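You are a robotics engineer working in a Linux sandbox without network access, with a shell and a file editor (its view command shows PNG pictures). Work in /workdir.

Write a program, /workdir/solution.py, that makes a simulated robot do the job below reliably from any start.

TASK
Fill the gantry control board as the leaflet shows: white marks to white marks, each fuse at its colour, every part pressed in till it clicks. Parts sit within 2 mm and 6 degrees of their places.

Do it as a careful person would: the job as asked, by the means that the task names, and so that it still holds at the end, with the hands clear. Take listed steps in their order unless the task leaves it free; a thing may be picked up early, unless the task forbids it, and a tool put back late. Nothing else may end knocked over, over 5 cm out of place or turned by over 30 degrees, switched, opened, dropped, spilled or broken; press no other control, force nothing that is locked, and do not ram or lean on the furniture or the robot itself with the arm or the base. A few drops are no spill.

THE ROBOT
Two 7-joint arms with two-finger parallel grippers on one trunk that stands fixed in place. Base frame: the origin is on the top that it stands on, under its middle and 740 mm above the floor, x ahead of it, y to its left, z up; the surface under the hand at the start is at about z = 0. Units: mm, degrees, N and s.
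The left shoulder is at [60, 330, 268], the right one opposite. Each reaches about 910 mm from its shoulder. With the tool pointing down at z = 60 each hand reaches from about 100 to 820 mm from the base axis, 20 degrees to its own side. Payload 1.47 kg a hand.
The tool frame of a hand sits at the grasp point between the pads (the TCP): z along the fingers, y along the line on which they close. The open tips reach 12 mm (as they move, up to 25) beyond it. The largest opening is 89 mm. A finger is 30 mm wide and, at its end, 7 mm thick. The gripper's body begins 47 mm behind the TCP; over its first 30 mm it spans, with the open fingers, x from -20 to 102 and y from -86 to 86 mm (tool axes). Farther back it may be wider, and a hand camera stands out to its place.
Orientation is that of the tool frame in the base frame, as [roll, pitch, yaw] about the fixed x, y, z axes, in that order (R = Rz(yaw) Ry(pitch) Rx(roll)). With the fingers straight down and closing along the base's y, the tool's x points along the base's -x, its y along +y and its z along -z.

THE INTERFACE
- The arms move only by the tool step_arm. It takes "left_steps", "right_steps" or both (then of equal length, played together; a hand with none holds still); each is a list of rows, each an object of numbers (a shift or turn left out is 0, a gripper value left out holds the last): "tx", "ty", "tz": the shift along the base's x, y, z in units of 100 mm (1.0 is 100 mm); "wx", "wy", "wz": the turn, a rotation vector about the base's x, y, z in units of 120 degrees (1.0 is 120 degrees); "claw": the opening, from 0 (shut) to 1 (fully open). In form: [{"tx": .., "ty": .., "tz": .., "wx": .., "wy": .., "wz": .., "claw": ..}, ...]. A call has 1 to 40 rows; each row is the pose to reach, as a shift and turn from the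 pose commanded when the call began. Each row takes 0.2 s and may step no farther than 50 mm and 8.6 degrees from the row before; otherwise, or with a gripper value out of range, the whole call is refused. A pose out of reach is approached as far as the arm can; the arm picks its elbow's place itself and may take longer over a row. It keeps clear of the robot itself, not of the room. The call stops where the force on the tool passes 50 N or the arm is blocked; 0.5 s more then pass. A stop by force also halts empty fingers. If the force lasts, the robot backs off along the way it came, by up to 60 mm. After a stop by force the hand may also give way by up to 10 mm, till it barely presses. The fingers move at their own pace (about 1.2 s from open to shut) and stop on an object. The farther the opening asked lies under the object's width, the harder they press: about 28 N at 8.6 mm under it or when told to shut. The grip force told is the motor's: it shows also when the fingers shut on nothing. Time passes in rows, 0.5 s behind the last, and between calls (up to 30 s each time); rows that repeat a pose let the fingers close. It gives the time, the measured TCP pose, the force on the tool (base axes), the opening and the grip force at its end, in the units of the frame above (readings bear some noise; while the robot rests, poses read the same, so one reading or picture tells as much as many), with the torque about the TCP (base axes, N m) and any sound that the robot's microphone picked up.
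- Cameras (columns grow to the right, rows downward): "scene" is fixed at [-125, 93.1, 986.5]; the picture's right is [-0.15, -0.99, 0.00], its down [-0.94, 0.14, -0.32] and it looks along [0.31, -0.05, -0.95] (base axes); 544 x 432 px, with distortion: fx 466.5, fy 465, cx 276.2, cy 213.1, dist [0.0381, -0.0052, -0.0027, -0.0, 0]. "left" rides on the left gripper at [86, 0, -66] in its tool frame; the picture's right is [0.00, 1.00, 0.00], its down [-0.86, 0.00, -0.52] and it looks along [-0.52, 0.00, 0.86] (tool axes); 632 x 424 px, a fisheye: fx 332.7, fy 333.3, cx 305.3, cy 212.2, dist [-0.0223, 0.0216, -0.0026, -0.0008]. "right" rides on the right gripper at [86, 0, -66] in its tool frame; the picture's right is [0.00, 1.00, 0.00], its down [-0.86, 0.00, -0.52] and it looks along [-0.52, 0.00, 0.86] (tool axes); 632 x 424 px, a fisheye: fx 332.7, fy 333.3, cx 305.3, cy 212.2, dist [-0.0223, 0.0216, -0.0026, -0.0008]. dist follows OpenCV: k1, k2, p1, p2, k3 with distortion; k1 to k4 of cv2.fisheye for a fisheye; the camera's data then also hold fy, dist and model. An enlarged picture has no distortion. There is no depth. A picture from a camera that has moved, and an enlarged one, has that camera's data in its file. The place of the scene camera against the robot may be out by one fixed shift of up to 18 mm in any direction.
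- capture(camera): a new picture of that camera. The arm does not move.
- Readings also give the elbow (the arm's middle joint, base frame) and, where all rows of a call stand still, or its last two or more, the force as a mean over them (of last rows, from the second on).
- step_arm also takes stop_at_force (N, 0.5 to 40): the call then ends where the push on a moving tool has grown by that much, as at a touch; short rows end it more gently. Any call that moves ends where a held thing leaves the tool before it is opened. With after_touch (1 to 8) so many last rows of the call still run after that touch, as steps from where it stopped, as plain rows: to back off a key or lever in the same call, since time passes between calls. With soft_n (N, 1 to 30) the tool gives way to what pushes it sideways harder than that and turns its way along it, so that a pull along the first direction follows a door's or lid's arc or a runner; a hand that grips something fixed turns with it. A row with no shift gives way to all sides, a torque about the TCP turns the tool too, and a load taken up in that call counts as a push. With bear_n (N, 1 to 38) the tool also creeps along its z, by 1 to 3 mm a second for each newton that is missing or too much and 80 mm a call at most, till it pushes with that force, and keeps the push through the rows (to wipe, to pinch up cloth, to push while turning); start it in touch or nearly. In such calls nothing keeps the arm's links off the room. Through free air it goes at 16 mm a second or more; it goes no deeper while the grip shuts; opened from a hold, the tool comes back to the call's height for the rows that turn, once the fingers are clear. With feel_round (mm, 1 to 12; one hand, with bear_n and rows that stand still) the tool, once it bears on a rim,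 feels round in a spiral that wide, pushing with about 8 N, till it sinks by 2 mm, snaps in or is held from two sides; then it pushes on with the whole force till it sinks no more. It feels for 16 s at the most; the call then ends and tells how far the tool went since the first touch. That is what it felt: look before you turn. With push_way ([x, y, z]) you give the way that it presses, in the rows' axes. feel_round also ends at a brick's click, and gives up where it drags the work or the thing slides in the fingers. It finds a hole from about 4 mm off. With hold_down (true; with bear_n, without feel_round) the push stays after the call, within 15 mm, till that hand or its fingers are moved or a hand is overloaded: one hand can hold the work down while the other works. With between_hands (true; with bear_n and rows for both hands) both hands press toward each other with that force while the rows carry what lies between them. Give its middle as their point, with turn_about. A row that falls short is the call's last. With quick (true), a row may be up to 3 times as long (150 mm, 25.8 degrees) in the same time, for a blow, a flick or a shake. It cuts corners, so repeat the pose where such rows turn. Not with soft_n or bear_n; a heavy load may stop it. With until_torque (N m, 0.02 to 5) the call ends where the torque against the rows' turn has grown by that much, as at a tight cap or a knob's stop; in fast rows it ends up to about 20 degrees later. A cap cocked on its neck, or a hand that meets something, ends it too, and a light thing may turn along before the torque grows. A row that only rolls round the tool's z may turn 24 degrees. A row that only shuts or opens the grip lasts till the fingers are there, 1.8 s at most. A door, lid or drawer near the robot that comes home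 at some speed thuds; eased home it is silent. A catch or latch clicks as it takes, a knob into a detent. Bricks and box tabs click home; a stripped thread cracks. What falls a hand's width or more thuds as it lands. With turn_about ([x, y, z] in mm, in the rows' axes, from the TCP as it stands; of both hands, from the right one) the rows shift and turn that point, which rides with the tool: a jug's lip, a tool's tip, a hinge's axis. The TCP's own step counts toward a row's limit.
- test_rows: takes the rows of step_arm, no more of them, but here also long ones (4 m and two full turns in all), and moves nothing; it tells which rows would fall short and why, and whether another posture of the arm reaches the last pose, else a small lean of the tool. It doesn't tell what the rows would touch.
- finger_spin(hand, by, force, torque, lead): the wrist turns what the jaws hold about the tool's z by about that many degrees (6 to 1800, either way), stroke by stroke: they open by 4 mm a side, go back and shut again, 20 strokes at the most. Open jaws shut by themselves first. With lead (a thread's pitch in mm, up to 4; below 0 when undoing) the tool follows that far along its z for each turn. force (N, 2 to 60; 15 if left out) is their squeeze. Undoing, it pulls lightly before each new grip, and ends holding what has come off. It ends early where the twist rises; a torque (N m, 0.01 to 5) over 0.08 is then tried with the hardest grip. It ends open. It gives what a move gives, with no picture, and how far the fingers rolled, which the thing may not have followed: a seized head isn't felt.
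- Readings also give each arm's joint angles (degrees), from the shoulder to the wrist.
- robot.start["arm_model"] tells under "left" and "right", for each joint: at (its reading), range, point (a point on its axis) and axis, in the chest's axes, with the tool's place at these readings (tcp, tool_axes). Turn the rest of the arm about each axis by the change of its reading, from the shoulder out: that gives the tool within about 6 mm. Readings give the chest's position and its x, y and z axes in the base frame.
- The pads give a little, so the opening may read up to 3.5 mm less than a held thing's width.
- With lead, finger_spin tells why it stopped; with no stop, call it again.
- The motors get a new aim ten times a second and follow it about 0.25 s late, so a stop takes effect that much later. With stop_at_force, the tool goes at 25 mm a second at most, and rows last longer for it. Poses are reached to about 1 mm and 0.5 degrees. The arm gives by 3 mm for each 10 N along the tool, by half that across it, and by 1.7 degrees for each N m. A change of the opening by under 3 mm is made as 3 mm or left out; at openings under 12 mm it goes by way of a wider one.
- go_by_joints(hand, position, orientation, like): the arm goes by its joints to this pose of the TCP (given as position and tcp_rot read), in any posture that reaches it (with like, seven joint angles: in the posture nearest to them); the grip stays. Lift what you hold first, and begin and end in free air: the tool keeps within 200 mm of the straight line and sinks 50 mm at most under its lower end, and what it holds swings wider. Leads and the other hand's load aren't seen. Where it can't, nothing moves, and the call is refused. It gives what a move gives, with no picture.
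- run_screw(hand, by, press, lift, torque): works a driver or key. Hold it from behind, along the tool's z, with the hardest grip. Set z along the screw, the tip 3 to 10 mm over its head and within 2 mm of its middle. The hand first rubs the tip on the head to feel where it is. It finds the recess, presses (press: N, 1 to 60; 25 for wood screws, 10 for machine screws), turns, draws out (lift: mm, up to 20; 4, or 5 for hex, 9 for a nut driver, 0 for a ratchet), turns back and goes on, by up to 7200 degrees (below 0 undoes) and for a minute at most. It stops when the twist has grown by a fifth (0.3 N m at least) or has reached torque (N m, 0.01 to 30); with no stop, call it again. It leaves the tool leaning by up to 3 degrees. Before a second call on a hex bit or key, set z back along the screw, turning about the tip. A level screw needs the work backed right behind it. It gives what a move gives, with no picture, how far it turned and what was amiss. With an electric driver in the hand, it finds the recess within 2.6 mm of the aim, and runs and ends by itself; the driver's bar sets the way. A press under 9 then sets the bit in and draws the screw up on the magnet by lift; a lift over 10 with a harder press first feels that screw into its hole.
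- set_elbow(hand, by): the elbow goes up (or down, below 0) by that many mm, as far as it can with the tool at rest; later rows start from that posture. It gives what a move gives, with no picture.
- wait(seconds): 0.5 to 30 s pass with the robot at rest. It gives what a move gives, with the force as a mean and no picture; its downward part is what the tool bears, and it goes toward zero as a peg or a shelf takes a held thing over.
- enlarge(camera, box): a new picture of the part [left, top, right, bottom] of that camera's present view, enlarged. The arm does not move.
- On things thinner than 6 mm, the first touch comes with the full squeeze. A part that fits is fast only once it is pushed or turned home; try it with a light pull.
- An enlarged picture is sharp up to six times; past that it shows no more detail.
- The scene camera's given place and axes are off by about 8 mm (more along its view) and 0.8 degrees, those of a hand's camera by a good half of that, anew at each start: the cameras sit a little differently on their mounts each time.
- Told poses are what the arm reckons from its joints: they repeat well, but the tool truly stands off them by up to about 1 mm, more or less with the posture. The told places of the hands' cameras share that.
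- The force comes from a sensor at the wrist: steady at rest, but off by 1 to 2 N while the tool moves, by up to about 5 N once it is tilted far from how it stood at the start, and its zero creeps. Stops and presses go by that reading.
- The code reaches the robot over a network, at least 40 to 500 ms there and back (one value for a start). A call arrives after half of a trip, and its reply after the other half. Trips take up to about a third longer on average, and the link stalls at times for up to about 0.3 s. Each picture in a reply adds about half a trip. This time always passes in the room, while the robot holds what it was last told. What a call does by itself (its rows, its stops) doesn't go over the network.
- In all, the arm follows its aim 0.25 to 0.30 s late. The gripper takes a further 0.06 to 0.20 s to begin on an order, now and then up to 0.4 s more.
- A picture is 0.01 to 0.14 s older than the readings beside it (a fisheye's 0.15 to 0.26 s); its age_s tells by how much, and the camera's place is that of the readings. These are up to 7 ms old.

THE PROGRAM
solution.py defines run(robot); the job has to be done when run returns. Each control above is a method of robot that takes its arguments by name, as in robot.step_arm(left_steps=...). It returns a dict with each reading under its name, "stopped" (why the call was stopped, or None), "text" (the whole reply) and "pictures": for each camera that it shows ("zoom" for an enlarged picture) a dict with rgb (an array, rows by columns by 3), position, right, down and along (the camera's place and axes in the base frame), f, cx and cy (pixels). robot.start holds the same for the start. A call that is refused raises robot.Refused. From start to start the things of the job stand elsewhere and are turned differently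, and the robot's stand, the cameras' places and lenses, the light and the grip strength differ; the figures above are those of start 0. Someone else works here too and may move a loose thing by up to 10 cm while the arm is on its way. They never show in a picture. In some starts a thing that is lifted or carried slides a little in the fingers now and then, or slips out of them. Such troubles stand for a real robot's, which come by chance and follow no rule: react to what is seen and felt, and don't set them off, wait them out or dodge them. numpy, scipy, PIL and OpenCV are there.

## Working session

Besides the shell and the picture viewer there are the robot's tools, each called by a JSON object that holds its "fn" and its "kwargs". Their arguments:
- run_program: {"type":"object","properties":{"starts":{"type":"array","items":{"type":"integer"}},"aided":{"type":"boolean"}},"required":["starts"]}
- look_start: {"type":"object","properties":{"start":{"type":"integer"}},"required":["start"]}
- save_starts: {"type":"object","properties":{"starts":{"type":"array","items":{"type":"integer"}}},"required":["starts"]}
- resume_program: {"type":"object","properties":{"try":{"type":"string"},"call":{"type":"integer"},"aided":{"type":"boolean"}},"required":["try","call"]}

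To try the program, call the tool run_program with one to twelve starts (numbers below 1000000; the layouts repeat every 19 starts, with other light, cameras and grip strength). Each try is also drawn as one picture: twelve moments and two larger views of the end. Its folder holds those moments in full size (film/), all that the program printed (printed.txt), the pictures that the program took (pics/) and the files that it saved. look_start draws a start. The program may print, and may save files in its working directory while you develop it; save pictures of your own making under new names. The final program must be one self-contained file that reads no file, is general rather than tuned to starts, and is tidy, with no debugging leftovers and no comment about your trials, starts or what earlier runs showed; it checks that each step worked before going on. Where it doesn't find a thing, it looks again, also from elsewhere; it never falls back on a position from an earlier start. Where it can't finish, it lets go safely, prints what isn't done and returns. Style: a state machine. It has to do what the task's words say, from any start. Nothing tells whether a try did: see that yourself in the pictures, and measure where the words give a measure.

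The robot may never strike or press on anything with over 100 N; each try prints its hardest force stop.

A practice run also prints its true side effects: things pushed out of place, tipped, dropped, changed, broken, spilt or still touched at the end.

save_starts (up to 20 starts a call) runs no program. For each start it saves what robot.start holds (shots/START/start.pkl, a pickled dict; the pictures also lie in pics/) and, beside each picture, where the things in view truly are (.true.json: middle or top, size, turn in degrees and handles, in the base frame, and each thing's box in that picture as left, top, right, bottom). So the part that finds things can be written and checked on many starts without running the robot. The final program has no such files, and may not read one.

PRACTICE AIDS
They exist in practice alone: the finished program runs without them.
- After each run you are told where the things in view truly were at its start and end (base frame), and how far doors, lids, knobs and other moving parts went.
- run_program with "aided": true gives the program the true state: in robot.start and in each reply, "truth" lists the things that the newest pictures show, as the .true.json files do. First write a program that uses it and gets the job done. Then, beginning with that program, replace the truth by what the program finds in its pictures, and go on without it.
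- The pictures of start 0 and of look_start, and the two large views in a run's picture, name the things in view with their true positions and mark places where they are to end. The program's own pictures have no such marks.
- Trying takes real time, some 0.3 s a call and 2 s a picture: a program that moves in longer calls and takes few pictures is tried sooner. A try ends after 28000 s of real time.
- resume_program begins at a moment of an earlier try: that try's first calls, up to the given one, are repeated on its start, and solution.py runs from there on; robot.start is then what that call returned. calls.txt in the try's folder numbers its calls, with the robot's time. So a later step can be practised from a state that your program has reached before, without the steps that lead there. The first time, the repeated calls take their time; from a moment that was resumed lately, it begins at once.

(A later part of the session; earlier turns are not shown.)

```bash
cd /workdir; wc -l src/*; cat src/a_geometry.py src/b_shape.py
```

```text
   107 src/a_geometry.py
   179 src/b_shape.py
   204 src/c_kit.py
   158 src/d_vision.py
   123 src/e_body.py
   159 src/f_rig.py
   290 src/g_bench.py
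   472 src/h_finding.py
   147 src/i_scout.py
   297 src/j_grasp.py
   261 src/k_hands.py
   255 src/l_job.py
  2652 total
"""Fill the gantry control board as its leaflet shows.

Parts are found by colour and measured by fitting their shapes to the edges in
the hand cameras' pictures. A part that lies on its side is passed from hand to
hand, so that every part goes into its socket from straight above. Lengths are
in mm, angles in degrees unless a name says otherwise, poses are 4 x 4 matrices.
"""
import itertools
import warnings
from dataclasses import dataclass, field, replace
from functools import cached_property, lru_cache, partial

import cv2
import numpy as np
from scipy.optimize import least_squares
from scipy.sparse.csgraph import dijkstra
from scipy.spatial.transform import Rotation

X, Y, Z = np.eye(3)


# ---------------------------------------------------------------- geometry

def unit(v):
    v = np.asarray(v, float)
    return v / np.maximum(np.linalg.norm(v, axis=-1, keepdims=True), 1e-12)


def norm(v):
    return float(np.linalg.norm(v))


def frame(rotation=None, position=(0, 0, 0)):
    pose = np.eye(4)
    if rotation is not None:
        pose[:3, :3] = rotation
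    pose[:3, 3] = position
    return pose


def shift(x=0.0, y=0.0, z=0.0):
    return frame(None, (x, y, z))


def turn(axis, degrees):
    return frame(cv2.Rodrigues(unit(axis) * np.radians(degrees))[0])


def axes(x, z, position=(0, 0, 0)):
    """The pose with this z axis and its x axis as near to x as can be."""
    z = unit(z)
    y = unit(np.cross(z, x))
    return frame(np.column_stack([np.cross(y, z), y, z]), position)


def inverse(pose):
    return frame(pose[:3, :3].T, -pose[:3, :3].T @ pose[:3, 3])


def apply(pose, points):
    return np.asarray(points, float) @ pose[:3, :3].T + pose[:3, 3]


def squared_up(matrix):
    left, _, right = np.linalg.svd(matrix)
    return left @ right


def twist(step):
    """A pose from three shifts and a rotation vector in degrees."""
    return frame(cv2.Rodrigues(np.radians(step[3:6]))[0], step[:3])


def untwist(pose):
    return np.r_[pose[:3, 3], Rotation.from_matrix(pose[:3, :3]).as_rotvec(degrees=True)]


def gap(a, b):
    """How far two poses are apart, in mm and in degrees."""
    step = untwist(inverse(a) @ b)
    return norm(step[:3]), norm(step[3:])


def moved(pose, by):
    """The pose shifted along the base's axes."""
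    return frame(None, by) @ pose


def placed(pose, position):
    return frame(pose[:3, :3], position)


def heading(v):
    return float(np.degrees(np.arctan2(v[1], v[0])))


def level(degrees):
    return np.array([np.cos(np.radians(degrees)), np.sin(np.radians(degrees)), 0.0])


def lean(v):
    """The angle between a direction and straight up."""
    return float(np.degrees(np.arccos(np.clip(unit(v)[2], -1, 1))))


def wrap(degrees):
    return (degrees + 180.0) % 360.0 - 180.0


# ------------------------------------------------------------------ shapes

SHARP, SMOOTH, PAINT, BRIGHT, DARK = range(5)

# Colours as they show beside a table top of even grey.
PALETTE = {'table': (120, 120, 120), 'white': (215, 210, 195), 'metal': (180, 176, 168), 'pins': (120, 112, 90),
           'black': (50, 50, 48), 'navy': (45, 58, 125), 'shadow': (14, 24, 56), 'purple': (88, 45, 115),
           'green': (55, 135, 70), 'laminate': (38, 74, 53), 'brown': (105, 64, 38), 'pink': (210, 135, 150),
           'yellow': (205, 170, 45), 'blue': (50, 100, 185), 'red': (190, 45, 42), 'print': (95, 94, 90),
           'gold': (135, 105, 60)}


def about(width, middle=0.0):
    return middle - width / 2, middle + width / 2


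def block(x, y, z):
    """A box as one row: its middle, its half sizes and its nine axis figures."""
    spans = np.array([x, y, z], float)
    return np.r_[spans.mean(1), np.ptp(spans, axis=1) / 2, np.eye(3).ravel()]


def posed(pose, boxes):
    boxes = np.atleast_2d(boxes)
    return np.c_[apply(pose, boxes[:, :3]), boxes[:, 3:6], (pose[:3, :3] @ boxes[:, 6:].reshape(-1, 3, 3)).reshape(-1, 9)]


def box_gaps(first, second):
    """The distance, at least, between each pair of boxes; below 0 where they overlap."""
    a, b = first[:, 6:].reshape(-1, 1, 3, 3), second[:, 6:].reshape(1, -1, 3, 3)
    half_a, half_b = first[:, None, 3:6], second[None, :, 3:6]
    rotation = a.transpose(0, 1, 3, 2) @ b
    size = np.abs(rotation)
    offset = ((second[None, :, :3] - first[:, None, :3])[..., None, :] @ a)[..., 0, :]
    along_a = np.abs(offset) - half_a - (size * half_b[..., None, :]).sum(-1)
    along_b = np.abs((offset[..., None] * rotation).sum(-2)) - half_b - (size * half_a[..., None]).sum(-2)
    p, q = [1, 2, 0], [2, 0, 1]
    across = (np.abs(offset[..., q, None] * rotation[..., p, :] - offset[..., p, None] * rotation[..., q, :])
              - half_a[..., p, None] * size[..., q, :] - half_a[..., q, None] * size[..., p, :]
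              - half_b[..., None, p] * size[..., q] - half_b[..., None, q] * size[..., p])
    length = np.sqrt(np.maximum(1 - rotation ** 2, 1e-9))
    across = np.where(length > 0.05, across / length, -np.inf).max((-1, -2))
    apart = [np.where(g.max(-1) > 0, np.linalg.norm(np.maximum(g, 0), axis=-1), g.max(-1)) for g in (along_a, along_b)]
    return np.maximum(np.maximum(*apart), across)


def point_gaps(points, boxes):
    """The distance of each point from each box."""
    local = ((points[:, None] - boxes[None, :, :3])[..., None, :] @ boxes[:, 6:].reshape(-1, 3, 3))[..., 0, :]
    return np.linalg.norm(np.maximum(np.abs(local) - boxes[:, 3:6], 0), axis=-1)


class Shape:
    """Convex solids with flat marks on them, and sample points along their edges."""

    def __init__(self):
        self.lines, self.faces, self.solids, self.corners, self.bumps = [], [], [], [], []

    def prism(self, colour, outline, bottom, top, radius=0.0, smooth=False, foot=True):
        """An upright solid on a counter-clockwise outline. Its edges are rounded by radius; a smooth
        solid has a sharp foot, and upright edges that show only in its silhouette."""
        outline = np.asarray(outline, float)
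        low = np.c_[outline, np.full(len(outline), bottom)]
        high = np.c_[outline, np.full(len(outline), top)]
        walls = unit(np.cross(np.roll(low, -1, 0) - low, Z))
        faces, lower_radius = [(high, Z, colour), (low, -Z, colour)], 0.0 if smooth else radius
        for i, wall in enumerate(walls):
            j = (i + 1) % len(walls)
            self.lines.append((high[i], high[j], wall, Z, radius, SHARP))
            self.lines.append((low[i], high[i] - smooth * radius * Z, wall, walls[i - 1], lower_radius,
                               SMOOTH if smooth else SHARP))
            if foot:
                self.lines.append((low[i], low[j], wall, -Z, lower_radius, SHARP))
            faces.append((np.array([low[i], low[j], high[j], high[i]]), wall, colour))
        self.faces.append(faces)
        limits = np.r_[(walls * low).sum(1), top - smooth * radius, -bottom]
        self.solids.append((np.vstack([walls, Z, -Z]), limits - 0.45 * lower_radius))
        self.corners.append(np.vstack([low, high]))
        return self

    def box(self, colour, x, y, z, **options):
        return self.prism(colour, [(x[0], y[0]), (x[1], y[0]), (x[1], y[1]), (x[0], y[1])], *z, **options)

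    def bump(self, x, y, z):
        """A box that is in the fingers' way but has no clear edges."""
        self.bumps.append(block(x, y, z))
        return self

    def cylinder(self, colour, size, z, at=(0, 0), sides=24, **options):
        outline = [size / 2 * level(a)[:2] + at for a in np.arange(sides) * 360 / sides]
        return self.prism(colour, outline, *z, smooth=True, **options)

    def patch(self, colour, corners, normal, outlined=(0, 1, 2, 3)):
        """A flat mark on a face of the solid that was added last."""
        corners = np.asarray(corners, float)
        kind = {'white': BRIGHT, 'black': DARK, 'shadow': DARK}.get(colour, PAINT)
        for i in outlined:
            a, b = corners[i], corners[(i + 1) % len(corners)]
            out = unit(np.cross(b - a, normal))
            self.lines.append((a, b, normal, out * np.sign(out @ (a - corners.mean(0))), 0.0, kind))
        self.faces[-1].append((corners, normal, colour))
        return self

    def mark(self, colour, x, y, z, facing=1, **options):
        """A rectangular mark; one of x, y and z is a number, the others are spans."""
        spans = [x, y, z]
        flat = next(i for i in range(3) if np.isscalar(spans[i]))
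        a, b = (i for i in range(3) if i != flat)
        corners = np.full((4, 3), float(spans[flat]))
        corners[:, a] = np.array(spans[a])[[0, 1, 1, 0]]
        corners[:, b] = np.array(spans[b])[[0, 0, 1, 1]]
        return self.patch(colour, corners, facing * np.eye(3)[flat], **options)

    def finish(self, spacing=1.0):
        """Lay out the sample points and the tables that the other methods use."""
        a, b, first, second, radius, kind = (np.array(column) for column in zip(*self.lines))
        count = np.maximum(1, (np.linalg.norm(b - a, axis=1) / spacing - 0.7).astype(int))
        self.line = np.repeat(np.arange(len(a)), count)
        self.share = np.concatenate([(np.arange(n) + 1.0) / (n + 1) for n in count])
        self.points = a[self.line] + (b - a)[self.line] * self.share[:, None]
        self.tangent = unit(b - a)[self.line]
        self.first, self.second = first[self.line], second[self.line]
        self.radius, self.kind = radius[self.line], kind[self.line]
        self.normals = np.vstack([normals for normals, _ in self.solids])
        self.offsets = np.concatenate([offsets for _, offsets in self.solids])
        self.starts = np.cumsum([0] + [len(offsets) for _, offsets in self.solids[:-1]])
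        self.boxes = np.array([block(*zip(c.min(0), c.max(0))) for c in self.corners] + self.bumps)
        self.hull = np.vstack(self.corners)
        self.low, self.high = self.hull.min(0), self.hull.max(0)
        self.middle, self.span = (self.low + self.high) / 2, norm(self.high - self.low) / 2
        faces = [(solid, *face) for solid, faces in enumerate(self.faces) for face in faces]
        self.face_solid = np.array([face[0] for face in faces])
        self.face_corners = np.vstack([face[1] for face in faces])
        self.face_starts = np.cumsum([0] + [len(face[1]) for face in faces])
        self.face_normals = np.array([face[2] for face in faces])
        self.face_colours = np.array([PALETTE[face[3]] for face in faces], float)
        dots = [((corner + corners.mean(0)) / 2, normal, colour) for _, corners, normal, colour in faces for corner in corners]
        self.dots, self.dot_normals, self.dot_colours = (np.array(column) for column in zip(*dots))
        return self

    def hides(self, points, eye):
        """Which of these points the solids hide from an eye (all in the shape's frame)."""
        rays = eye - points
        distance = np.linalg.norm(rays, axis=1, keepdims=True)
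        depth = (self.offsets - 0.05 - points @ self.normals.T).astype(np.float32)
        slope = (rays / distance @ self.normals.T).astype(np.float32)
        slope[np.abs(slope) < 1e-6] = 1e-6
        reach = depth / slope
        enter = np.maximum.reduceat(np.where(slope < 0, reach, 0), self.starts, axis=1)
        leave = np.minimum.reduceat(np.where(slope > 0, reach, np.inf), self.starts, axis=1)
        return (np.maximum(enter, 0) + 0.1 < np.minimum(leave, distance)).any(1)

    def edges_from(self, eye):
        """The edge samples that show from an eye: their numbers, places and weights."""
        rays = unit(eye - self.points)
        first, second = (self.first * rays).sum(1), (self.second * rays).sum(1)
        outline = (first > 0) != (second > 0)
        crease = (first > 0.1) & (second > 0.1) & (self.kind == SHARP)
        index = np.flatnonzero(np.where(self.kind >= PAINT, first > 0.2, outline | crease))
        corner = (self.first + self.second)[index]
        side = unit(np.cross(self.tangent[index], rays[index]))
        side *= np.sign((side * corner).sum(1))[:, None]
        side[crease[index]] = unit(corner[crease[index]])
        points = self.points[index] + self.radius[index, None] * (side - corner)
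        weight = np.where(crease[index], np.where(self.radius[index] > 0, 0.15, 0.5), 1.0)
        free = ~self.hides(points, eye)
        return index[free], points[free], weight[free]

    def paint(self, canvas, pixels, eye, values):
        """Draw the faces that turn toward an eye (in the shape's frame), given their corners' pixels."""
        pixels = np.round(16 * np.clip(pixels, -3000, 3000)).astype(np.int32)
        front = ((eye - self.face_corners[self.face_starts[:-1]]) * self.face_normals).sum(1) > 0
        away = np.abs(eye[2] - self.boxes[:, 2]) + 0.01 * np.linalg.norm(eye - self.boxes[:, :3], axis=1)
        order = np.argsort(-away[self.face_solid], kind='stable')
        for i in order[front[order]]:
            cv2.fillConvexPoly(canvas, pixels[self.face_starts[i]:self.face_starts[i + 1]], values[i], cv2.LINE_8, 4)
        return canvas
```

```bash
cd /workdir; cat src/c_kit.py src/d_vision.py
```

```text
# ----------------------------------------------------------------- the kit
# A part's frame has its origin where it bears on its socket and, once it is
# seated, the board's axes. The board's frame lies on the table under its middle.

@dataclass(frozen=True)
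class Hold:
    """Two opposite faces to grip: the axis across them, how far apart they are,
    their middle and their half sizes. A spare hold only serves to move the part."""
    axis: int
    width: float
    middle: tuple
    half: tuple
    spare: bool = False

    @property
    def points(self):
        grid = np.array(list(itertools.product(np.linspace(-0.92, 0.92, 12), repeat=2)))
        return self.middle + np.insert(grid, self.axis, 0, axis=1) * self.half

    @property
    def area(self):
        return 4 * np.delete(self.half, self.axis).prod()


@dataclass(eq=False)
class Kind:
    """Rests are the directions that usually point up, twins the motions after which
    a part looks much the same, and turns the ways round in which it may be seated."""
    name: str
    shape: Shape
    colours: tuple
    holds: list
    rests: list
    twins: list
    grip_depth: float
    turns: tuple = (0,)
    round: bool = False

    def angle_between(self, first, second):
        """How far two poses are turned from each other, but for what makes no difference."""
        if self.round:
            return lean(first[:3, :3].T @ second[:3, 2])
        return min(gap(first @ turn(Z, a), second)[1] for a in self.turns)


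def turns_about(point, rotations):
    return [shift(*point) @ rotation @ inverse(shift(*point)) for rotation in rotations]


HALF_TURNS = [turn(axis, 180) for axis in (X, Y, Z)]
CUBE_TURNS = [frame(rotation) for rotation in Rotation.create_group('O').as_matrix() if np.trace(rotation) < 2.5]


def processor_kind():
    shape = Shape().box('navy', about(50), about(22.1), (2.5, 4)).mark('white', (-24.35, -20.85), about(11.8), 4)
    for y in (-7.65, 7.65):
        shape.mark('pins', about(39), about(1, y), 4, outlined=()).bump(about(39), about(1, y), (4, 5.3))
    shape.box('metal', about(26, -1), about(12), (4, 12.9), radius=0.5)
    shape.box('metal', (18.4, 24.7), about(7.7), (4, 7.6), radius=0.8)
    for y in (-7.65, 7.65):
        shape.box('black', about(40.6), about(2.5, y), (0, 2.5)).box('gold', about(39), about(0.7, y), (-6, 0))
    holds = [Hold(1, 12, (-1, 0, 8.5), (13, 0, 4.4)), Hold(0, 26, (-1, 0, 10.5), (0, 6, 2.4), True),
             Hold(1, 22.1, (0, 0, 2), (25, 0, 2), True), Hold(0, 50, (0, 0, 2), (0, 11, 2), True),
             Hold(2, 18.9, (-1, 0, 3.45), (13, 6, 0), True)]
    return Kind('processor', shape.finish(), ('navy',), holds, [Z], [turn(Z, 180), *turns_about((-1, 0, 0), HALF_TURNS[2:])], 6.8)


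def driver_kind():
    shape = Shape().box('purple', about(23), about(20.2), (2.45, 4)).mark('white', (-10.7, -7.4), about(11.7), 4)
    for y in (-7.6, 7.6):
        shape.mark('pins', about(18.9), about(1, y), 4, outlined=()).bump(about(18.9), about(1, y), (4, 5.3))
    shape.box('blue', about(13.8, 1.5), about(12.25), (4, 6.5)).mark('shadow', about(13.8, 1.5), about(12), 6.5, outlined=())
    for y in (np.arange(5) - 2) * 2.77:
        shape.box('blue', about(13.8, 1.5), about(1.17, y), (6.5, 16.8), foot=False)
        for side in (-1, 1):
            if side * y < 5:
                shape.mark('shadow', about(13.8, 1.5), y + 0.585 * side, (6.5, 16.8), side, outlined=())
    for y in (-7.6, 7.6):
        shape.box('black', about(20.3), about(2.5, y), (0, 2.45)).box('gold', about(18.9), about(0.7, y), (-6, 0))
    holds = [Hold(1, 12.25, (1.5, 0, 10.4), (6.9, 0, 6.4)), Hold(0, 13.8, (1.5, 0, 10.4), (0, 6.1, 6.4)),
             Hold(1, 20.2, (0, 0, 2), (11.5, 0, 2), True), Hold(0, 23, (0, 0, 2), (0, 10, 2), True),
             Hold(2, 22.8, (1.5, 0, 5.4), (6.9, 6.1, 0), True)]
    twins = [turn(Z, a) for a in (90, 180, 270)] + turns_about((1.5, 0, 0), HALF_TURNS[2:])
    return Kind('driver', shape.finish(0.8), ('purple', 'blue'), holds, [Z], twins, 10.0)


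def terminal_kind():
    shape = Shape().box('green', about(13), about(22), (0, 15.9), radius=0.7)
    shape.mark('white', (-5.87, -3.73), about(19.2), 15.9).mark('white', -6.5, about(19.2), (10.6, 15), -1)
    for y in (np.arange(4) - 1.5) * 5.08:
        shape.mark('black', (3.04, 5.6), about(3.75, y), 15.9).mark('black', 6.5, about(3.75, y), (4, 11.05))
        shape.patch('white', [1.72 * level(a) + (-1.5, y, 15.9) for a in range(0, 360, 45)], Z, outlined=range(8))
    shape.prism('green', [(-3.3, -9), (1, -9), (3.5, -6.5), (3.5, 6.5), (1, 9), (-3.3, 9)], -8, 0)
    holds = [Hold(1, 22, (0, 0, 8), (6.5, 0, 8)), Hold(0, 13, (0, 0, 8), (0, 11, 8)),
             Hold(2, 23.9, (0, 0, 3.95), (3.4, 9, 0), True)]
    return Kind('terminal block', shape.finish(0.8), ('green',), holds, [Z, X, -X], turns_about((0, 0, 8), HALF_TURNS), 11.0)


STRIPE = (-126, -54)


def capacitor_kind():
    shape = Shape().cylinder('brown', 18, (0, 32), sides=36, radius=1.8)
    stripe = [9.12 * level(a) for a in np.linspace(*STRIPE, 7)]
    for i, (a, b) in enumerate(zip(stripe, stripe[1:])):
        shape.patch('white', [a + 0.3 * Z, b + 0.3 * Z, b + 30.4 * Z, a + 30.4 * Z], unit(a + b),
                    outlined={0: (3,), 5: (1,)}.get(i, ()))
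    shape.patch('metal', [7.25 * level(a) + 32 * Z for a in range(0, 360, 12)], Z, outlined=range(30))
    shape.cylinder('metal', 3.0, (-7, 0), (0, 4), sides=8).cylinder('metal', 1.8, (-7, 0), (0, -4), sides=8)
    holds = [Hold(1, 18, (0, 0, 15.5), (3, 0, 15.5)), Hold(2, 39, (0, 0, 12.5), (4, 4, 0), True)]
    rests = [level(a) for a in range(0, 360, 45)]
    return Kind('capacitor', shape.finish(0.8), ('brown',), holds, rests, turns_about((0, 0, 16), [turn(Y, 180)]), 17.0, round=True)


def fuse_kind(colour):
    shape = Shape().box(colour, about(19), about(5.4), (0, 12.9), radius=0.5)
    for x in (-4.75, 4.75):
        shape.box('metal', about(5.4, x), about(0.7), (-6.95, 0))
    holds = [Hold(0, 19, (0, 0, 6.5), (0, 2.7, 6.4)), Hold(1, 5.4, (0, 0, 6.5), (9.5, 0, 6.4)),
             Hold(2, 19.85, (0, 0, 3), (7.5, 2.7, 0), True)]
    twins = turns_about((0, 0, 6.45), [turn(Y, 180)])
    return Kind(colour + ' fuse', shape.finish(0.6), (colour,), holds, [Y, X, -Z], twins, 8.0, turns=(0, 180))


def relay_kind():
    shape = Shape().box('black', about(27), about(27), (0, 25), radius=1.2).mark('white', (-11.9, -8.1), about(20.2), 25)
    shape.mark('print', (0, 4), about(20), 25, outlined=())
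    for y in (-8.45, 8.45):
        shape.box('pins', about(6.3), about(0.8, y), (-10, 0))
    shape.box('pins', about(0.8, 8.45), about(6.3), (-10, 0)).box('pins', about(6.3, -8.5), about(0.8), (-10, 0))
    holds = [Hold(1, 27, (0, 0, 12.5), (13.5, 0, 12.5)), Hold(0, 27, (0, 0, 12.5), (0, 13.5, 12.5)),
             Hold(2, 35, (0, 0, 7.5), (9, 9, 0), True)]
    return Kind('relay', shape.finish(), ('black',), holds, [Z], turns_about((0, 0, 12.5), CUBE_TURNS), 15.0)


PROCESSOR, DRIVER, TERMINAL, CAPACITOR, RELAY = (
    make() for make in (processor_kind, driver_kind, terminal_kind, capacitor_kind, relay_kind))
YELLOW_FUSE, BLUE_FUSE, RED_FUSE = (fuse_kind(colour) for colour in ('yellow', 'blue', 'red'))
KINDS = [PROCESSOR, DRIVER, TERMINAL, CAPACITOR, YELLOW_FUSE, BLUE_FUSE, RED_FUSE, RELAY]
BOARD_TOP = 12.0


@dataclass(eq=False)
class Socket:
    name: str
    kind: Kind
    place: tuple
    size: tuple
    colour: str
    mark: tuple

    @property
    def seat(self):
        return shift(*self.place, BOARD_TOP + self.size[2])


# In the order of the leaflet's steps. A mark is its colour, offset and size.
SOCKETS = [
    Socket('PROCESSOR', PROCESSOR, (22, -98), (46, 21, 8), 'black', ('white', (-27.6, 0), (3.55, 21.2))),
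    *(Socket('DRIVER ' + name, DRIVER, (6, y), (25, 21, 8), 'black', ('white', (-17, 0), (3.55, 21.2)))
      for name, y in zip('XYZ', (85, 37, -11))),
    *(Socket('MOTOR ' + name, TERMINAL, (56, y), (13, 24, 10), 'green', ('white', (-11, 0), (3.55, 21.2)))
      for name, y in zip('XYZ', (85, 37, -11))),
    Socket('2200 uF', CAPACITOR, (32, -54), (20.8, 20.8, 9), 'white', ('white', (0, -15), (14.4, 3.2))),
    *(Socket(name, kind, (-50, y), (22, 9, 8.6), 'black', (kind.colours[0], (-16.2, 0), (4.5, 14.2)))
      for name, kind, y in (('20 A', YELLOW_FUSE, -74), ('15 A', BLUE_FUSE, -44), ('10 A', RED_FUSE, -14))),
    *(Socket('RELAY ' + name, RELAY, (-48, y), (30, 30, 12), 'white', ('white', (-19.6, 0), (3.55, 21.2)))
      for name, y in zip('AB', (88, 36))),
]


def with_board(shape):
    shape.box('laminate', about(160), about(240), (BOARD_TOP - 1.6, BOARD_TOP + 0.25), foot=False)
    for socket in SOCKETS:
        colour, offset, size = socket.mark
        shape.mark(colour, *(about(s, p + o) for s, p, o in zip(size, socket.place, offset)), BOARD_TOP + 0.25)
    for socket in SOCKETS:
        (x, y), height = socket.place, (BOARD_TOP, BOARD_TOP + socket.size[2])
        if socket.kind.round:
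            shape.cylinder(socket.colour, socket.size[0], height, (x, y), foot=False)
        else:
            shape.box(socket.colour, about(socket.size[0], x), about(socket.size[1], y), height, foot=False)
    return shape


BOARD = with_board(Shape()).finish(1.2)
COARSE_BOARD = with_board(Shape().box('white', about(166), about(251), (0, 4.5), foot=False)).finish(3.0)
BOARD_BOXES = np.vstack([BOARD.boxes[1:], block(about(160), about(240), (0, BOARD_TOP)), COARSE_BOARD.boxes[0],
                         *(block(about(7, x), about(7, y), (0, 8)) for x in (-44, 44) for y in (-122.5, 122.5)),
                         *(block(about(6, x), about(6, y), (0, BOARD_TOP + 3)) for x in (-75, 75) for y in (-115, 115))])
# What the arms keep out of, measured from the board: the wall, and the work of others at both sides.
SURROUNDINGS = np.array([block((405, 600), about(3000), (0, 1500)),
                         block((150, 405), (390, 1500), (0, 270)), block((150, 405), (-1500, -480), (0, 270)),
                         block((-400, 150), (600, 1500), (0, 160)), block((-400, 150), (-1500, -600), (0, 160))])
HOLDER = Shape().box('pink', about(96), about(132), (0, 16), radius=0.6).finish(3.0)

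# The leaflet's frame lies under the middle of its lower edge; the card leans back along x.
CARD_LEAN, CARD_SIZE = 30.0, (306.0, 420.0)
CARD_IN_LEAFLET = turn(Y, CARD_LEAN - 90)
CARD = Shape().box('white', (0, CARD_SIZE[0]), about(CARD_SIZE[1]), (-2, 0)).finish(6.0)
LEAFLET_BOXES = np.vstack([posed(CARD_IN_LEAFLET, block((0, CARD_SIZE[0]), about(CARD_SIZE[1] + 4), (-90, 3))),
                           block((60, 195), about(CARD_SIZE[1] + 4), (0, 80))])


# ------------------------------------------------------------------ vision

class View:
    """An undistorted picture with its camera's pose in the base frame."""

    def __init__(self, picture, camera, blockers=()):
        self.rgb = picture['rgb']
        self.f, self.centre = picture['f'], np.array([picture['cx'], picture['cy']])
        self.camera = camera
        self.blockers = list(blockers)
        self.size = np.array(self.rgb.shape[1::-1])
        self.smooth = cv2.GaussianBlur(self.rgb.astype(np.float32), (0, 0), 0.8)

    @property
    def eye(self):
        return self.camera[:3, 3]

    @cached_property
    def table(self):
        return table_tone(tones(self.smooth[::8, ::8]))

    def project(self, points):
        local = apply(inverse(self.camera), points)
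        return self.f * local[..., :2] / np.maximum(local[..., 2:], 1e-3) + self.centre

    def rays(self, pixels):
        flat = (np.asarray(pixels, float) - self.centre) / self.f
        return np.concatenate([flat, np.ones_like(flat[..., :1])], -1) @ self.camera[:3, :3].T

    def at_height(self, pixels, z):
        rays = self.rays(pixels)
        return self.eye + rays * (z - self.eye[2]) / np.minimum(rays[..., 2:], -1e-3)

    def scale(self, point):
        """Pixels for each mm at this point."""
        return self.f / max(apply(inverse(self.camera), point)[2], 1.0)

    def shows(self, points, margin=3):
        """Which points lie in the picture with nothing known in front of them."""
        pixels = self.project(points)
        seen = ((pixels > margin) & (pixels < self.size - 1 - margin)).all(1)
        for shape, pose in self.blockers:
            if seen.any():
                back = inverse(pose)
                seen[seen] = ~shape.hides(apply(back, points[seen]), apply(back, self.eye))
        return seen

    def outlines_before(self, point):
        """The pixels of the corners of each known solid that is nearer than a point."""
        ray, distance = unit(point - self.eye), norm(point - self.eye)
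        for shape, pose in self.blockers:
            if norm(np.cross(apply(pose, shape.middle) - self.eye, ray)) < shape.span + 0.3 * distance:
                for corners in (apply(pose, corners) for corners in shape.corners):
                    if norm(corners.mean(0) - self.eye) < distance and ((corners - self.eye) @ self.camera[:3, 2]).min() > 5:
                        yield self.project(corners)

    def sample(self, image, pixels):
        return cv2.remap(image, pixels.astype(np.float32), None, cv2.INTER_LINEAR,
                         borderMode=cv2.BORDER_REPLICATE)


def told_camera(picture):
    rotation = np.column_stack([picture['right'], picture['down'], picture['along']])
    return frame(squared_up(rotation), picture['position'])


class Edges:
    """A shape's edge samples in one view, each with the picture's edges that cross its normal."""

    def __init__(self, view, shape, pose, reach):
        index, points, weight = shape.edges_from(apply(inverse(pose), view.eye))
        seen = view.shows(apply(pose, points))
        self.view, self.index, self.points, self.weight = view, index[seen], points[seen], weight[seen]
        self.scale = view.scale(apply(pose, self.points.mean(0) if seen.any() else shape.middle))
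        if not seen.any():
            return
        world = apply(pose, self.points)
        self.pixels = view.project(world)
        along = unit(view.project(world + 0.1 * shape.tangent[self.index] @ pose[:3, :3].T) - self.pixels)
        self.normal = along[:, ::-1] * (1, -1)
        outward = view.project(world + 0.1 * shape.second[self.index] @ pose[:3, :3].T) - self.pixels
        self.normal *= np.where((self.normal * outward).sum(1) < 0, -1, 1)[:, None]
        half = int(np.ceil(reach * self.scale)) + 3
        steps = np.arange(-half, half + 1)
        line = self.pixels[:, None] + steps[:, None] * self.normal[:, None]
        profile = sum(view.sample(view.smooth, line + aside * along[:, None]) for aside in (-1.5, 0, 1.5)) / 3
        slope = (profile[:, 2:] - profile[:, :-2]) / 2
        strength = np.linalg.norm(slope, axis=2)
        kind, rising = shape.kind[self.index, None], slope.sum(2) > 0
        wrong_way = ((kind == BRIGHT) & rising) | ((kind == DARK) & ~rising)
        before, here, after = strength[:, :-2], strength[:, 1:-1], strength[:, 2:]
        peak = (here > before) & (here >= after) & (here > 2.0) & ~wrong_way[:, 1:-1]
        self.offsets = steps[2:-2] + 0.5 * (before - after) / np.minimum(before - 2 * here + after, -1e-6)
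        relative = here / np.maximum((here * peak).max(1, keepdims=True), 1e-6)
        self.quality = peak * np.minimum(here / 6.0, 1.0) * np.minimum(0.25 + 1.5 * relative, 1.0)

    def match(self, pose, width):
        """For each sample at this pose: how far off its best edge lies (mm), and that match's worth."""
        now = ((self.view.project(apply(pose, self.points)) - self.pixels) * self.normal).sum(1)
        error = (self.offsets - now[:, None]) / self.scale
        worth = self.quality / (1 + (error / max(width, 0.6 / self.scale)) ** 2) ** 2
        best = (np.arange(len(error)), worth.argmax(1))
        return error[best], worth[best]

    def slopes(self, pose):
        """How each sample moves along its normal (mm) with a twist of the shape in its own frame."""
        to_camera = inverse(self.view.camera) @ pose
        local = apply(to_camera, self.points)
        pull = np.c_[self.normal, -(self.normal * local[:, :2]).sum(1) / local[:, 2]]
        pull = (pull * self.view.f / local[:, 2:] / self.scale) @ to_camera[:3, :3]
        return np.c_[pull, np.radians(np.cross(self.points, pull))]


@dataclass
class Fit:
    pose: np.ndarray
    support: float


def fit_edges(views, shape, pose, stiffness, reaches=(2.5, 1.2, 0.5)):
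    """Move a shape till its edges lie on those of the pictures. The
    stiffness (6 x 6, in the shape's frame) ties it to its first pose."""
    anchor, support = pose, 0.0
    for reach in reaches:
        found = [edges for edges in (Edges(view, shape, pose, reach) for view in views) if len(edges.index)]
        if sum(len(edges.index) for edges in found) < 12:
            return Fit(pose, 0.0)
        for width in reach * np.array([0.8, 0.55, 0.4, 0.3]):
            information, push = np.zeros((6, 6)), np.zeros(6)
            for edges in found:
                error, worth = edges.match(pose, width)
                slopes = edges.slopes(pose)
                weighted = slopes.T * (worth * edges.weight / (0.1 + 0.6 * width) ** 2)
                seen, pull = weighted @ slopes, weighted @ error
                # A shape's apparent size tells its distance only roughly.
                doubt = np.r_[0.15 / shape.span * (shape.middle - apply(inverse(pose), edges.view.eye)), 0, 0, 0]
                tied = seen @ doubt
                information += seen - np.outer(tied, tied) / (1 + doubt @ tied)
                push += pull - tied * (doubt @ pull) / (1 + doubt @ tied)
            astray = untwist(inverse(anchor) @ pose)
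            pose = pose @ twist(np.linalg.solve(information + stiffness, push - stiffness @ astray))
        support = (sum(edges.match(pose, 0.45)[1] @ edges.weight for edges in found)
                   / sum(edges.weight.sum() for edges in found))
    return Fit(pose, support)


def turned_stiffness(stiffness, pose):
    """A stiffness as it is for a shape that has this pose in the stiffness's frame."""
    both = np.kron(np.eye(2), pose[:3, :3])
    return both.T @ stiffness @ both


def spring(shifts, turns, pose=np.eye(4)):
    """The stiffness that allows these shifts (mm) and turns (degrees), given along
    the axes of a frame in which the shape has this pose."""
    return turned_stiffness(np.diag(1.0 / np.r_[np.broadcast_to(shifts, 3), np.broadcast_to(turns, 3)] ** 2), pose)
```

```bash
cd /workdir; cat src/e_body.py src/f_rig.py
```

```text
# ------------------------------------------------------- the robot's body

HANDS = ('left', 'right')
OTHER = {'left': 'right', 'right': 'left'}
SIDE = {'left': 1.0, 'right': -1.0}
FULL_OPENING = 89.0
PAD_HALF_WIDTH, FINGER_THICKNESS = 15.0, 7.0
CAMERA_IN_TOOL = frame(np.column_stack([Y, unit((-0.855, 0, -0.519)), unit((-0.519, 0, 0.855))]), (86, 0, -66))
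MAST = np.array([block((-110, 44), about(80), (0, 45)), block((-110, 48), about(48), (0, 100)),
                 block((-200, 0), about(48), (0, 1100))])
TABLE = block((-300, 900), about(2000), (-100, 0))[None]


def tip_reach(opening):
    """How far the fingertips stand beyond the TCP."""
    return 25.1 - 50 + np.sqrt(50 ** 2 - ((opening - 22) / 2) ** 2)


def finger_boxes(narrow, wide):
    """The room that the fingers take between two openings, in the tool's frame."""
    tip, inner, outer = tip_reach(np.clip(22, narrow, wide)), narrow / 2, wide / 2
    spans = [(about(2 * PAD_HALF_WIDTH), FINGER_THICKNESS, (tip - 41, tip)), (about(17), 13.0, (tip - 36, tip - 7))]
    return np.array([block(x, (side * inner, side * (outer + thickness)), z)
                     for x, thickness, z in spans for side in (1, -1)])


def palm_boxes(opening):
    """The gripper above its fingers, with the camera and the wrist, in the tool's frame."""
    return np.array([block(about(28), about(opening + 36), (-48, tip_reach(opening) - 34)),
                     block(about(18), about(104 + 0.8 * opening), (-88, -24)),
                     block((-26, 33), about(104), (-100, -44)), block((-37, 37), about(104), (-150, -100)),
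                     block((-58, -26), about(42), (-120, -75)), block((72, 110), about(46), (-100, -55)),
                     block((30, 85), about(14), (-128, -85))])


def finger_shape(opening):
    """What the fingers hide from a camera."""
    shape = Shape()
    for box in np.vstack([finger_boxes(opening, opening), palm_boxes(opening)[1:3]]):
        shape.box('black', *zip(box[:3] - box[3:6] - 1.0, box[:3] + box[3:6] + 1.0))
    return shape.finish(1000.0)


class Arm:
    """The kinematics of one arm, and balls that stand for its links."""

    # Each ball: the joints before it, its place when all joints read 0 (from the
    # arm's foot, y toward the robot's middle) and its radius.
    BALLS = ([(0, (0, 0, z), 73 if z < 60 else 66) for z in (10, 45, 85, 125, 160, 195)]
             + [(1, (0, y, z), 66) for y, z in ((0, 230), (-5, 270), (35, 268))]
             + [(2, (0, 72, z), 56) for z in (262, 305, 350, 395)] + [(2, (0, 15, 430), 56)]
             + [(3, (10, 0, 495), 52), (3, (52, 0, 561), 58), (4, (45, 55, 561), 50), (4, (45, -55, 561), 50)]
             + [(4, (-25, 0, z), 48) for z in (640, 690, 740)]
             + [(5, (-25, 0, 790), 48), (5, (-25, 0, 845), 58), (5, (-25, 35, 900), 48), (5, (-25, -35, 900), 48)]
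             + [(6, (-101, 0, z), 46) for z in (880, 920, 960, 1000)])

    def __init__(self, hand, start):
        model, chest = start['arm_model'][hand], np.array(start['chest position'])
        self.limits = np.array(model['range'], float)
        self.points, self.axes = np.array(model['point']) + chest, unit(model['axis'])
        links = self.links(-np.array(model['at']))
        self.tool = links[7] @ frame(squared_up(np.array(model['tool_axes']).T), np.array(model['tcp']) + chest)
        self.points = np.array([apply(link, point) for link, point in zip(links, self.points)])
        self.axes = np.array([link[:3, :3] @ axis for link, axis in zip(links, self.axes)])
        self.foot, self.side = self.points[0] * (1, 1, 0), SIDE[hand]
        self.ball_links = np.array([ball[0] for ball in self.BALLS])
        self.ball_places = np.array([ball[1] for ball in self.BALLS]) * (1, -self.side, 1) + self.foot
        self.radii = np.array([ball[2] for ball in self.BALLS], float)

    def links(self, joints):
        links = [np.eye(4)]
        for point, axis, angle in zip(self.points, self.axes, np.radians(joints)):
            rotation = cv2.Rodrigues(axis * angle)[0]
            links.append(links[-1] @ frame(rotation, point - rotation @ point))
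        return np.array(links)

    def pose(self, joints):
        return self.links(joints)[7] @ self.tool

    def balls(self, joints):
        links = self.links(joints)[self.ball_links]
        return (links[:, :3, :3] @ self.ball_places[..., None])[..., 0] + links[:, :3, 3]

    def solve(self, pose, near=None):
        """Joint angles for a tool pose, well inside their limits, or None. Without
        angles to stay near, the elbow is up and the wrist as straight as it can be."""
        if near is not None:
            return self.settle(pose, np.array(near, float), False)
        wrist = pose[:3, 3] - 220 * pose[:3, 2] - self.foot
        far = norm(wrist[:2])
        joints = np.array([-self.side * heading(wrist), (far - 330) / 8, 0, np.clip(215 - far / 4.5, 60, 170), 0, 50, 0])
        flange = self.links(joints)[4][:3, :3].T @ pose[:3, 2]
        options = []
        for roll, bend in itertools.product(range(-120, 121, 30), range(-20, 141, 20)):
            trial = np.r_[0, 0, 0, 0, roll, bend]
            direction = turn(self.axes[4], roll)[:3, :3] @ turn(self.axes[5], bend)[:3, :3] @ self.tool[:3, 2]
            options.append((direction @ flange - abs(roll) / 3000, trial[4], trial[5]))
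        joints[4:6] = max(options)[1:]
        rest = self.pose(joints)[:3, :3].T @ pose[:3, 0]
        joints[6] = heading(rest) * np.sign(self.axes[6] @ self.tool[:3, 2])
        return self.settle(pose, joints, True)

    def settle(self, pose, joints, straighten):
        ease = np.array([1, 1, 0.5, 1, 0.8, 1, 1])
        for count in range(40):
            links = self.links(joints)
            now = links[7] @ self.tool
            error = np.r_[(pose - now)[:3, 3] / 300, cv2.Rodrigues(pose[:3, :3] @ now[:3, :3].T)[0].ravel()]
            shaping = straighten and count < 8
            if norm(error) < 1e-3 and not shaping:
                inside = (joints > self.limits[:, 0] + (6, 4, 6, 8, 6, 4, 8)) & (joints < self.limits[:, 1] - (6, 4, 6, 3, 6, 4, 8))
                return joints if inside.all() else None
            spin = (links[:7, :3, :3] @ self.axes[..., None])[..., 0]
            pivots = (links[:7, :3, :3] @ self.points[..., None])[..., 0] + links[:7, :3, 3]
            slopes = np.c_[np.cross(spin, now[:3, 3] - pivots) / 300, spin].T * ease
            wish = -np.radians(joints) * (0, 0, 0.8, 0, 0.05, 0, 0) * shaping
            step = wish + slopes.T @ np.linalg.solve(slopes @ slopes.T + 1e-4 * np.eye(6), error - slopes @ wish)
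            joints = joints + np.degrees(ease * step * min(1.0, 0.5 / max(np.abs(step).max(), 1e-9)))
            if straighten:
                joints[[0, 2, 4, 6]] = wrap(joints[[0, 2, 4, 6]])
        return None


# ------------------------------------------------------------ the controls

class Trouble(Exception):
    """A step did not work as planned."""


class Refusal(Trouble):
    """The robot would not make a move."""


class Stopped(Trouble):
    """A move was cut short by a force or by a part that left the fingers."""


def works(step, *arguments):
    """Try a step that has alternatives. A move that was cut short is still a trouble."""
    try:
        step(*arguments)
    except Stopped:
        raise
    except Trouble:
        return False
    return True


def pose_arguments(pose):
    with warnings.catch_warnings():
        warnings.simplefilter('ignore')
        angles = Rotation.from_matrix(pose[:3, :3]).as_euler('xyz', degrees=True)
    return {'position': pose[:3, 3].tolist(), 'orientation': angles.tolist()}


class Rig:
    """The robot's controls and cameras in terms of poses, and what it last reported."""

    def __init__(self, robot):
        self.robot, self.reading = robot, dict(robot.start)
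        self.arms = {hand: Arm(hand, robot.start) for hand in HANDS}
        self.lenses = {hand: robot.start['pictures'][hand] for hand in HANDS}
        self.aim = {hand: self.tool(hand) for hand in HANDS}
        self.mount = {hand: inverse(self.tool(hand)) @ told_camera(self.lenses[hand]) for hand in HANDS}
        self.correction = {hand: np.eye(4) for hand in HANDS}
        self.at_rest, self.clicks, self.pops = True, 0, []

    def tool(self, hand):
        rotation = Rotation.from_euler('xyz', self.reading[hand + '_tcp_rot'], degrees=True)
        return frame(rotation.as_matrix(), self.reading[hand + '_position'])

    def camera(self, hand):
        return self.tool(hand) @ self.mount[hand] @ self.correction[hand]

    def joints(self, hand):
        return np.array(self.reading[hand + '_joint angles'], float)

    def opening(self, hand):
        return float(self.reading[hand + '_gripper_width'])

    def call(self, control, **arguments):
        try:
            reply = getattr(self.robot, control)(**arguments)
        except self.robot.Refused as refusal:
            raise Refusal(f'{control} was refused: {refusal}') from None
        self.reading.update(reply)
        heard = str(reply.get('heard'))
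        self.clicks += 'snap' in heard or 'click' in heard
        if 'pop' in heard:
            self.pops += [self.tool(hand)[:3, 3] for hand in HANDS]
        return reply

    def rest(self):
        if not self.at_rest:
            self.call('wait', seconds=0.5)
            self.at_rest = True

    def rows(self, hand, pose, pace, easing=1.0):
        """The rows of a straight way from the commanded pose, of about pace mm each; with easing they shorten."""
        start = self.aim[hand]
        way = untwist(frame(pose[:3, :3] @ start[:3, :3].T, (pose - start)[:3, 3]))
        count = int(np.clip(np.ceil(max(norm(way[:3]) / pace, easing * norm(way[3:]) / 6)), 1, 36))
        shares = 1 - np.linspace(1, 0, count + 1)[1:] ** easing
        return [dict(zip(('tx', 'ty', 'tz', 'wx', 'wy', 'wz'), (share * way / np.repeat((100, 120), 3)).tolist()))
                for share in shares]

    def step(self, hand, rows, pose=None, **options):
        """Play rows that end at this pose. Tells why they were stopped, if they were."""
        stopped = self.call('step_arm', **{hand + '_steps': rows}, **options)['stopped']
        self.at_rest = False
        self.aim[hand] = self.tool(hand) if stopped or pose is None else pose
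        return stopped

    def glide(self, hand, pose, pace=30.0):
        """Go straight to a pose through free air."""
        stopped = self.step(hand, self.rows(hand, pose, pace), pose)
        self.check_arrival(hand, pose, stopped, 8.0)

    def feel(self, hand, pose, force=4.0):
        """Go straight to a pose ever more slowly, but stop at a touch. Tells whether there was one."""
        return bool(self.step(hand, self.rows(hand, pose, 3.0, 1.6), pose, stop_at_force=force))

    def creep(self, hand, way, force):
        """Go some way very slowly, but stop where something resists with a force."""
        legs = int(norm(way) / 30) + 1
        for _ in range(legs):
            pose = moved(self.aim[hand], way / legs)
            if self.step(hand, self.rows(hand, pose, 1.0), pose, stop_at_force=force):
                return

    def bear(self, hand, force, rows, **options):
        """Press straight down with a force for a number of rows. Tells whether something clicked."""
        clicks = self.clicks
        self.step(hand, [{'tz': 0.0}] * rows, bear_n=force, push_way=(-Z).tolist(), **options)
        return self.clicks > clicks

    def swing(self, hand, pose, joints):
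        """Go to a pose by the joints."""
        stopped = self.call('go_by_joints', hand=hand, like=joints.tolist(), **pose_arguments(pose))['stopped']
        self.at_rest, self.aim[hand] = False, pose
        self.check_arrival(hand, pose, stopped)

    def check_arrival(self, hand, pose, stopped, slack=3.0):
        distance, angle = gap(self.tool(hand), pose)
        if stopped or max(distance, angle) > 2.0:
            self.aim[hand] = self.tool(hand)
        if stopped:
            raise Stopped(f'the {hand} hand was {stopped}')
        if max(distance, angle) > slack:
            raise Trouble(f'the {hand} hand ends {distance:.0f} mm from its aim')

    def reaches(self, hand, pose):
        """Whether the robot can go straight to this pose without meeting itself."""
        reply = self.robot.test_rows(**{hand + '_steps': self.rows(hand, pose, 15.0)})
        return 'every row is in reach' in reply['text']

    def grip(self, hand, opening):
        """Open or shut the fingers, and tell how far apart they end."""
        row = {'claw': float(np.clip(opening / FULL_OPENING, 0, 1))}
        self.step(hand, [row, row], self.aim[hand])
        return self.opening(hand)

    def pixel(self, hand, point):
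        """Where a point shows in a hand's fisheye picture."""
        lens, local = self.lenses[hand], apply(inverse(self.camera(hand)), point)
        angle = np.arctan2(norm(local[:2]), local[2])
        bent = angle * (1 + np.asarray(lens['dist']) @ angle ** np.arange(2, 9, 2))
        return bent * unit(local[:2]) * (lens['f'], lens['fy']) + (lens['cx'], lens['cy'])

    def look(self, hand, point, radius):
        """An enlarged picture of what lies within a radius of a point."""
        self.rest()
        lens = self.lenses[hand]
        size = np.array(lens['rgb'].shape[1::-1])
        half = np.minimum(lens['f'] * np.arctan2(radius, norm(point - self.camera(hand)[:3, 3])), size / 2)
        middle = np.clip(self.pixel(hand, point), half, size - half)
        box = np.r_[middle - half, middle + half].round().astype(int).tolist()
        picture = self.call('enlarge', camera=hand, box=box)['pictures']['zoom']
        fingers = (finger_shape(self.opening(hand)), self.tool(hand))
        return View(picture, self.camera(hand), [fingers])
```

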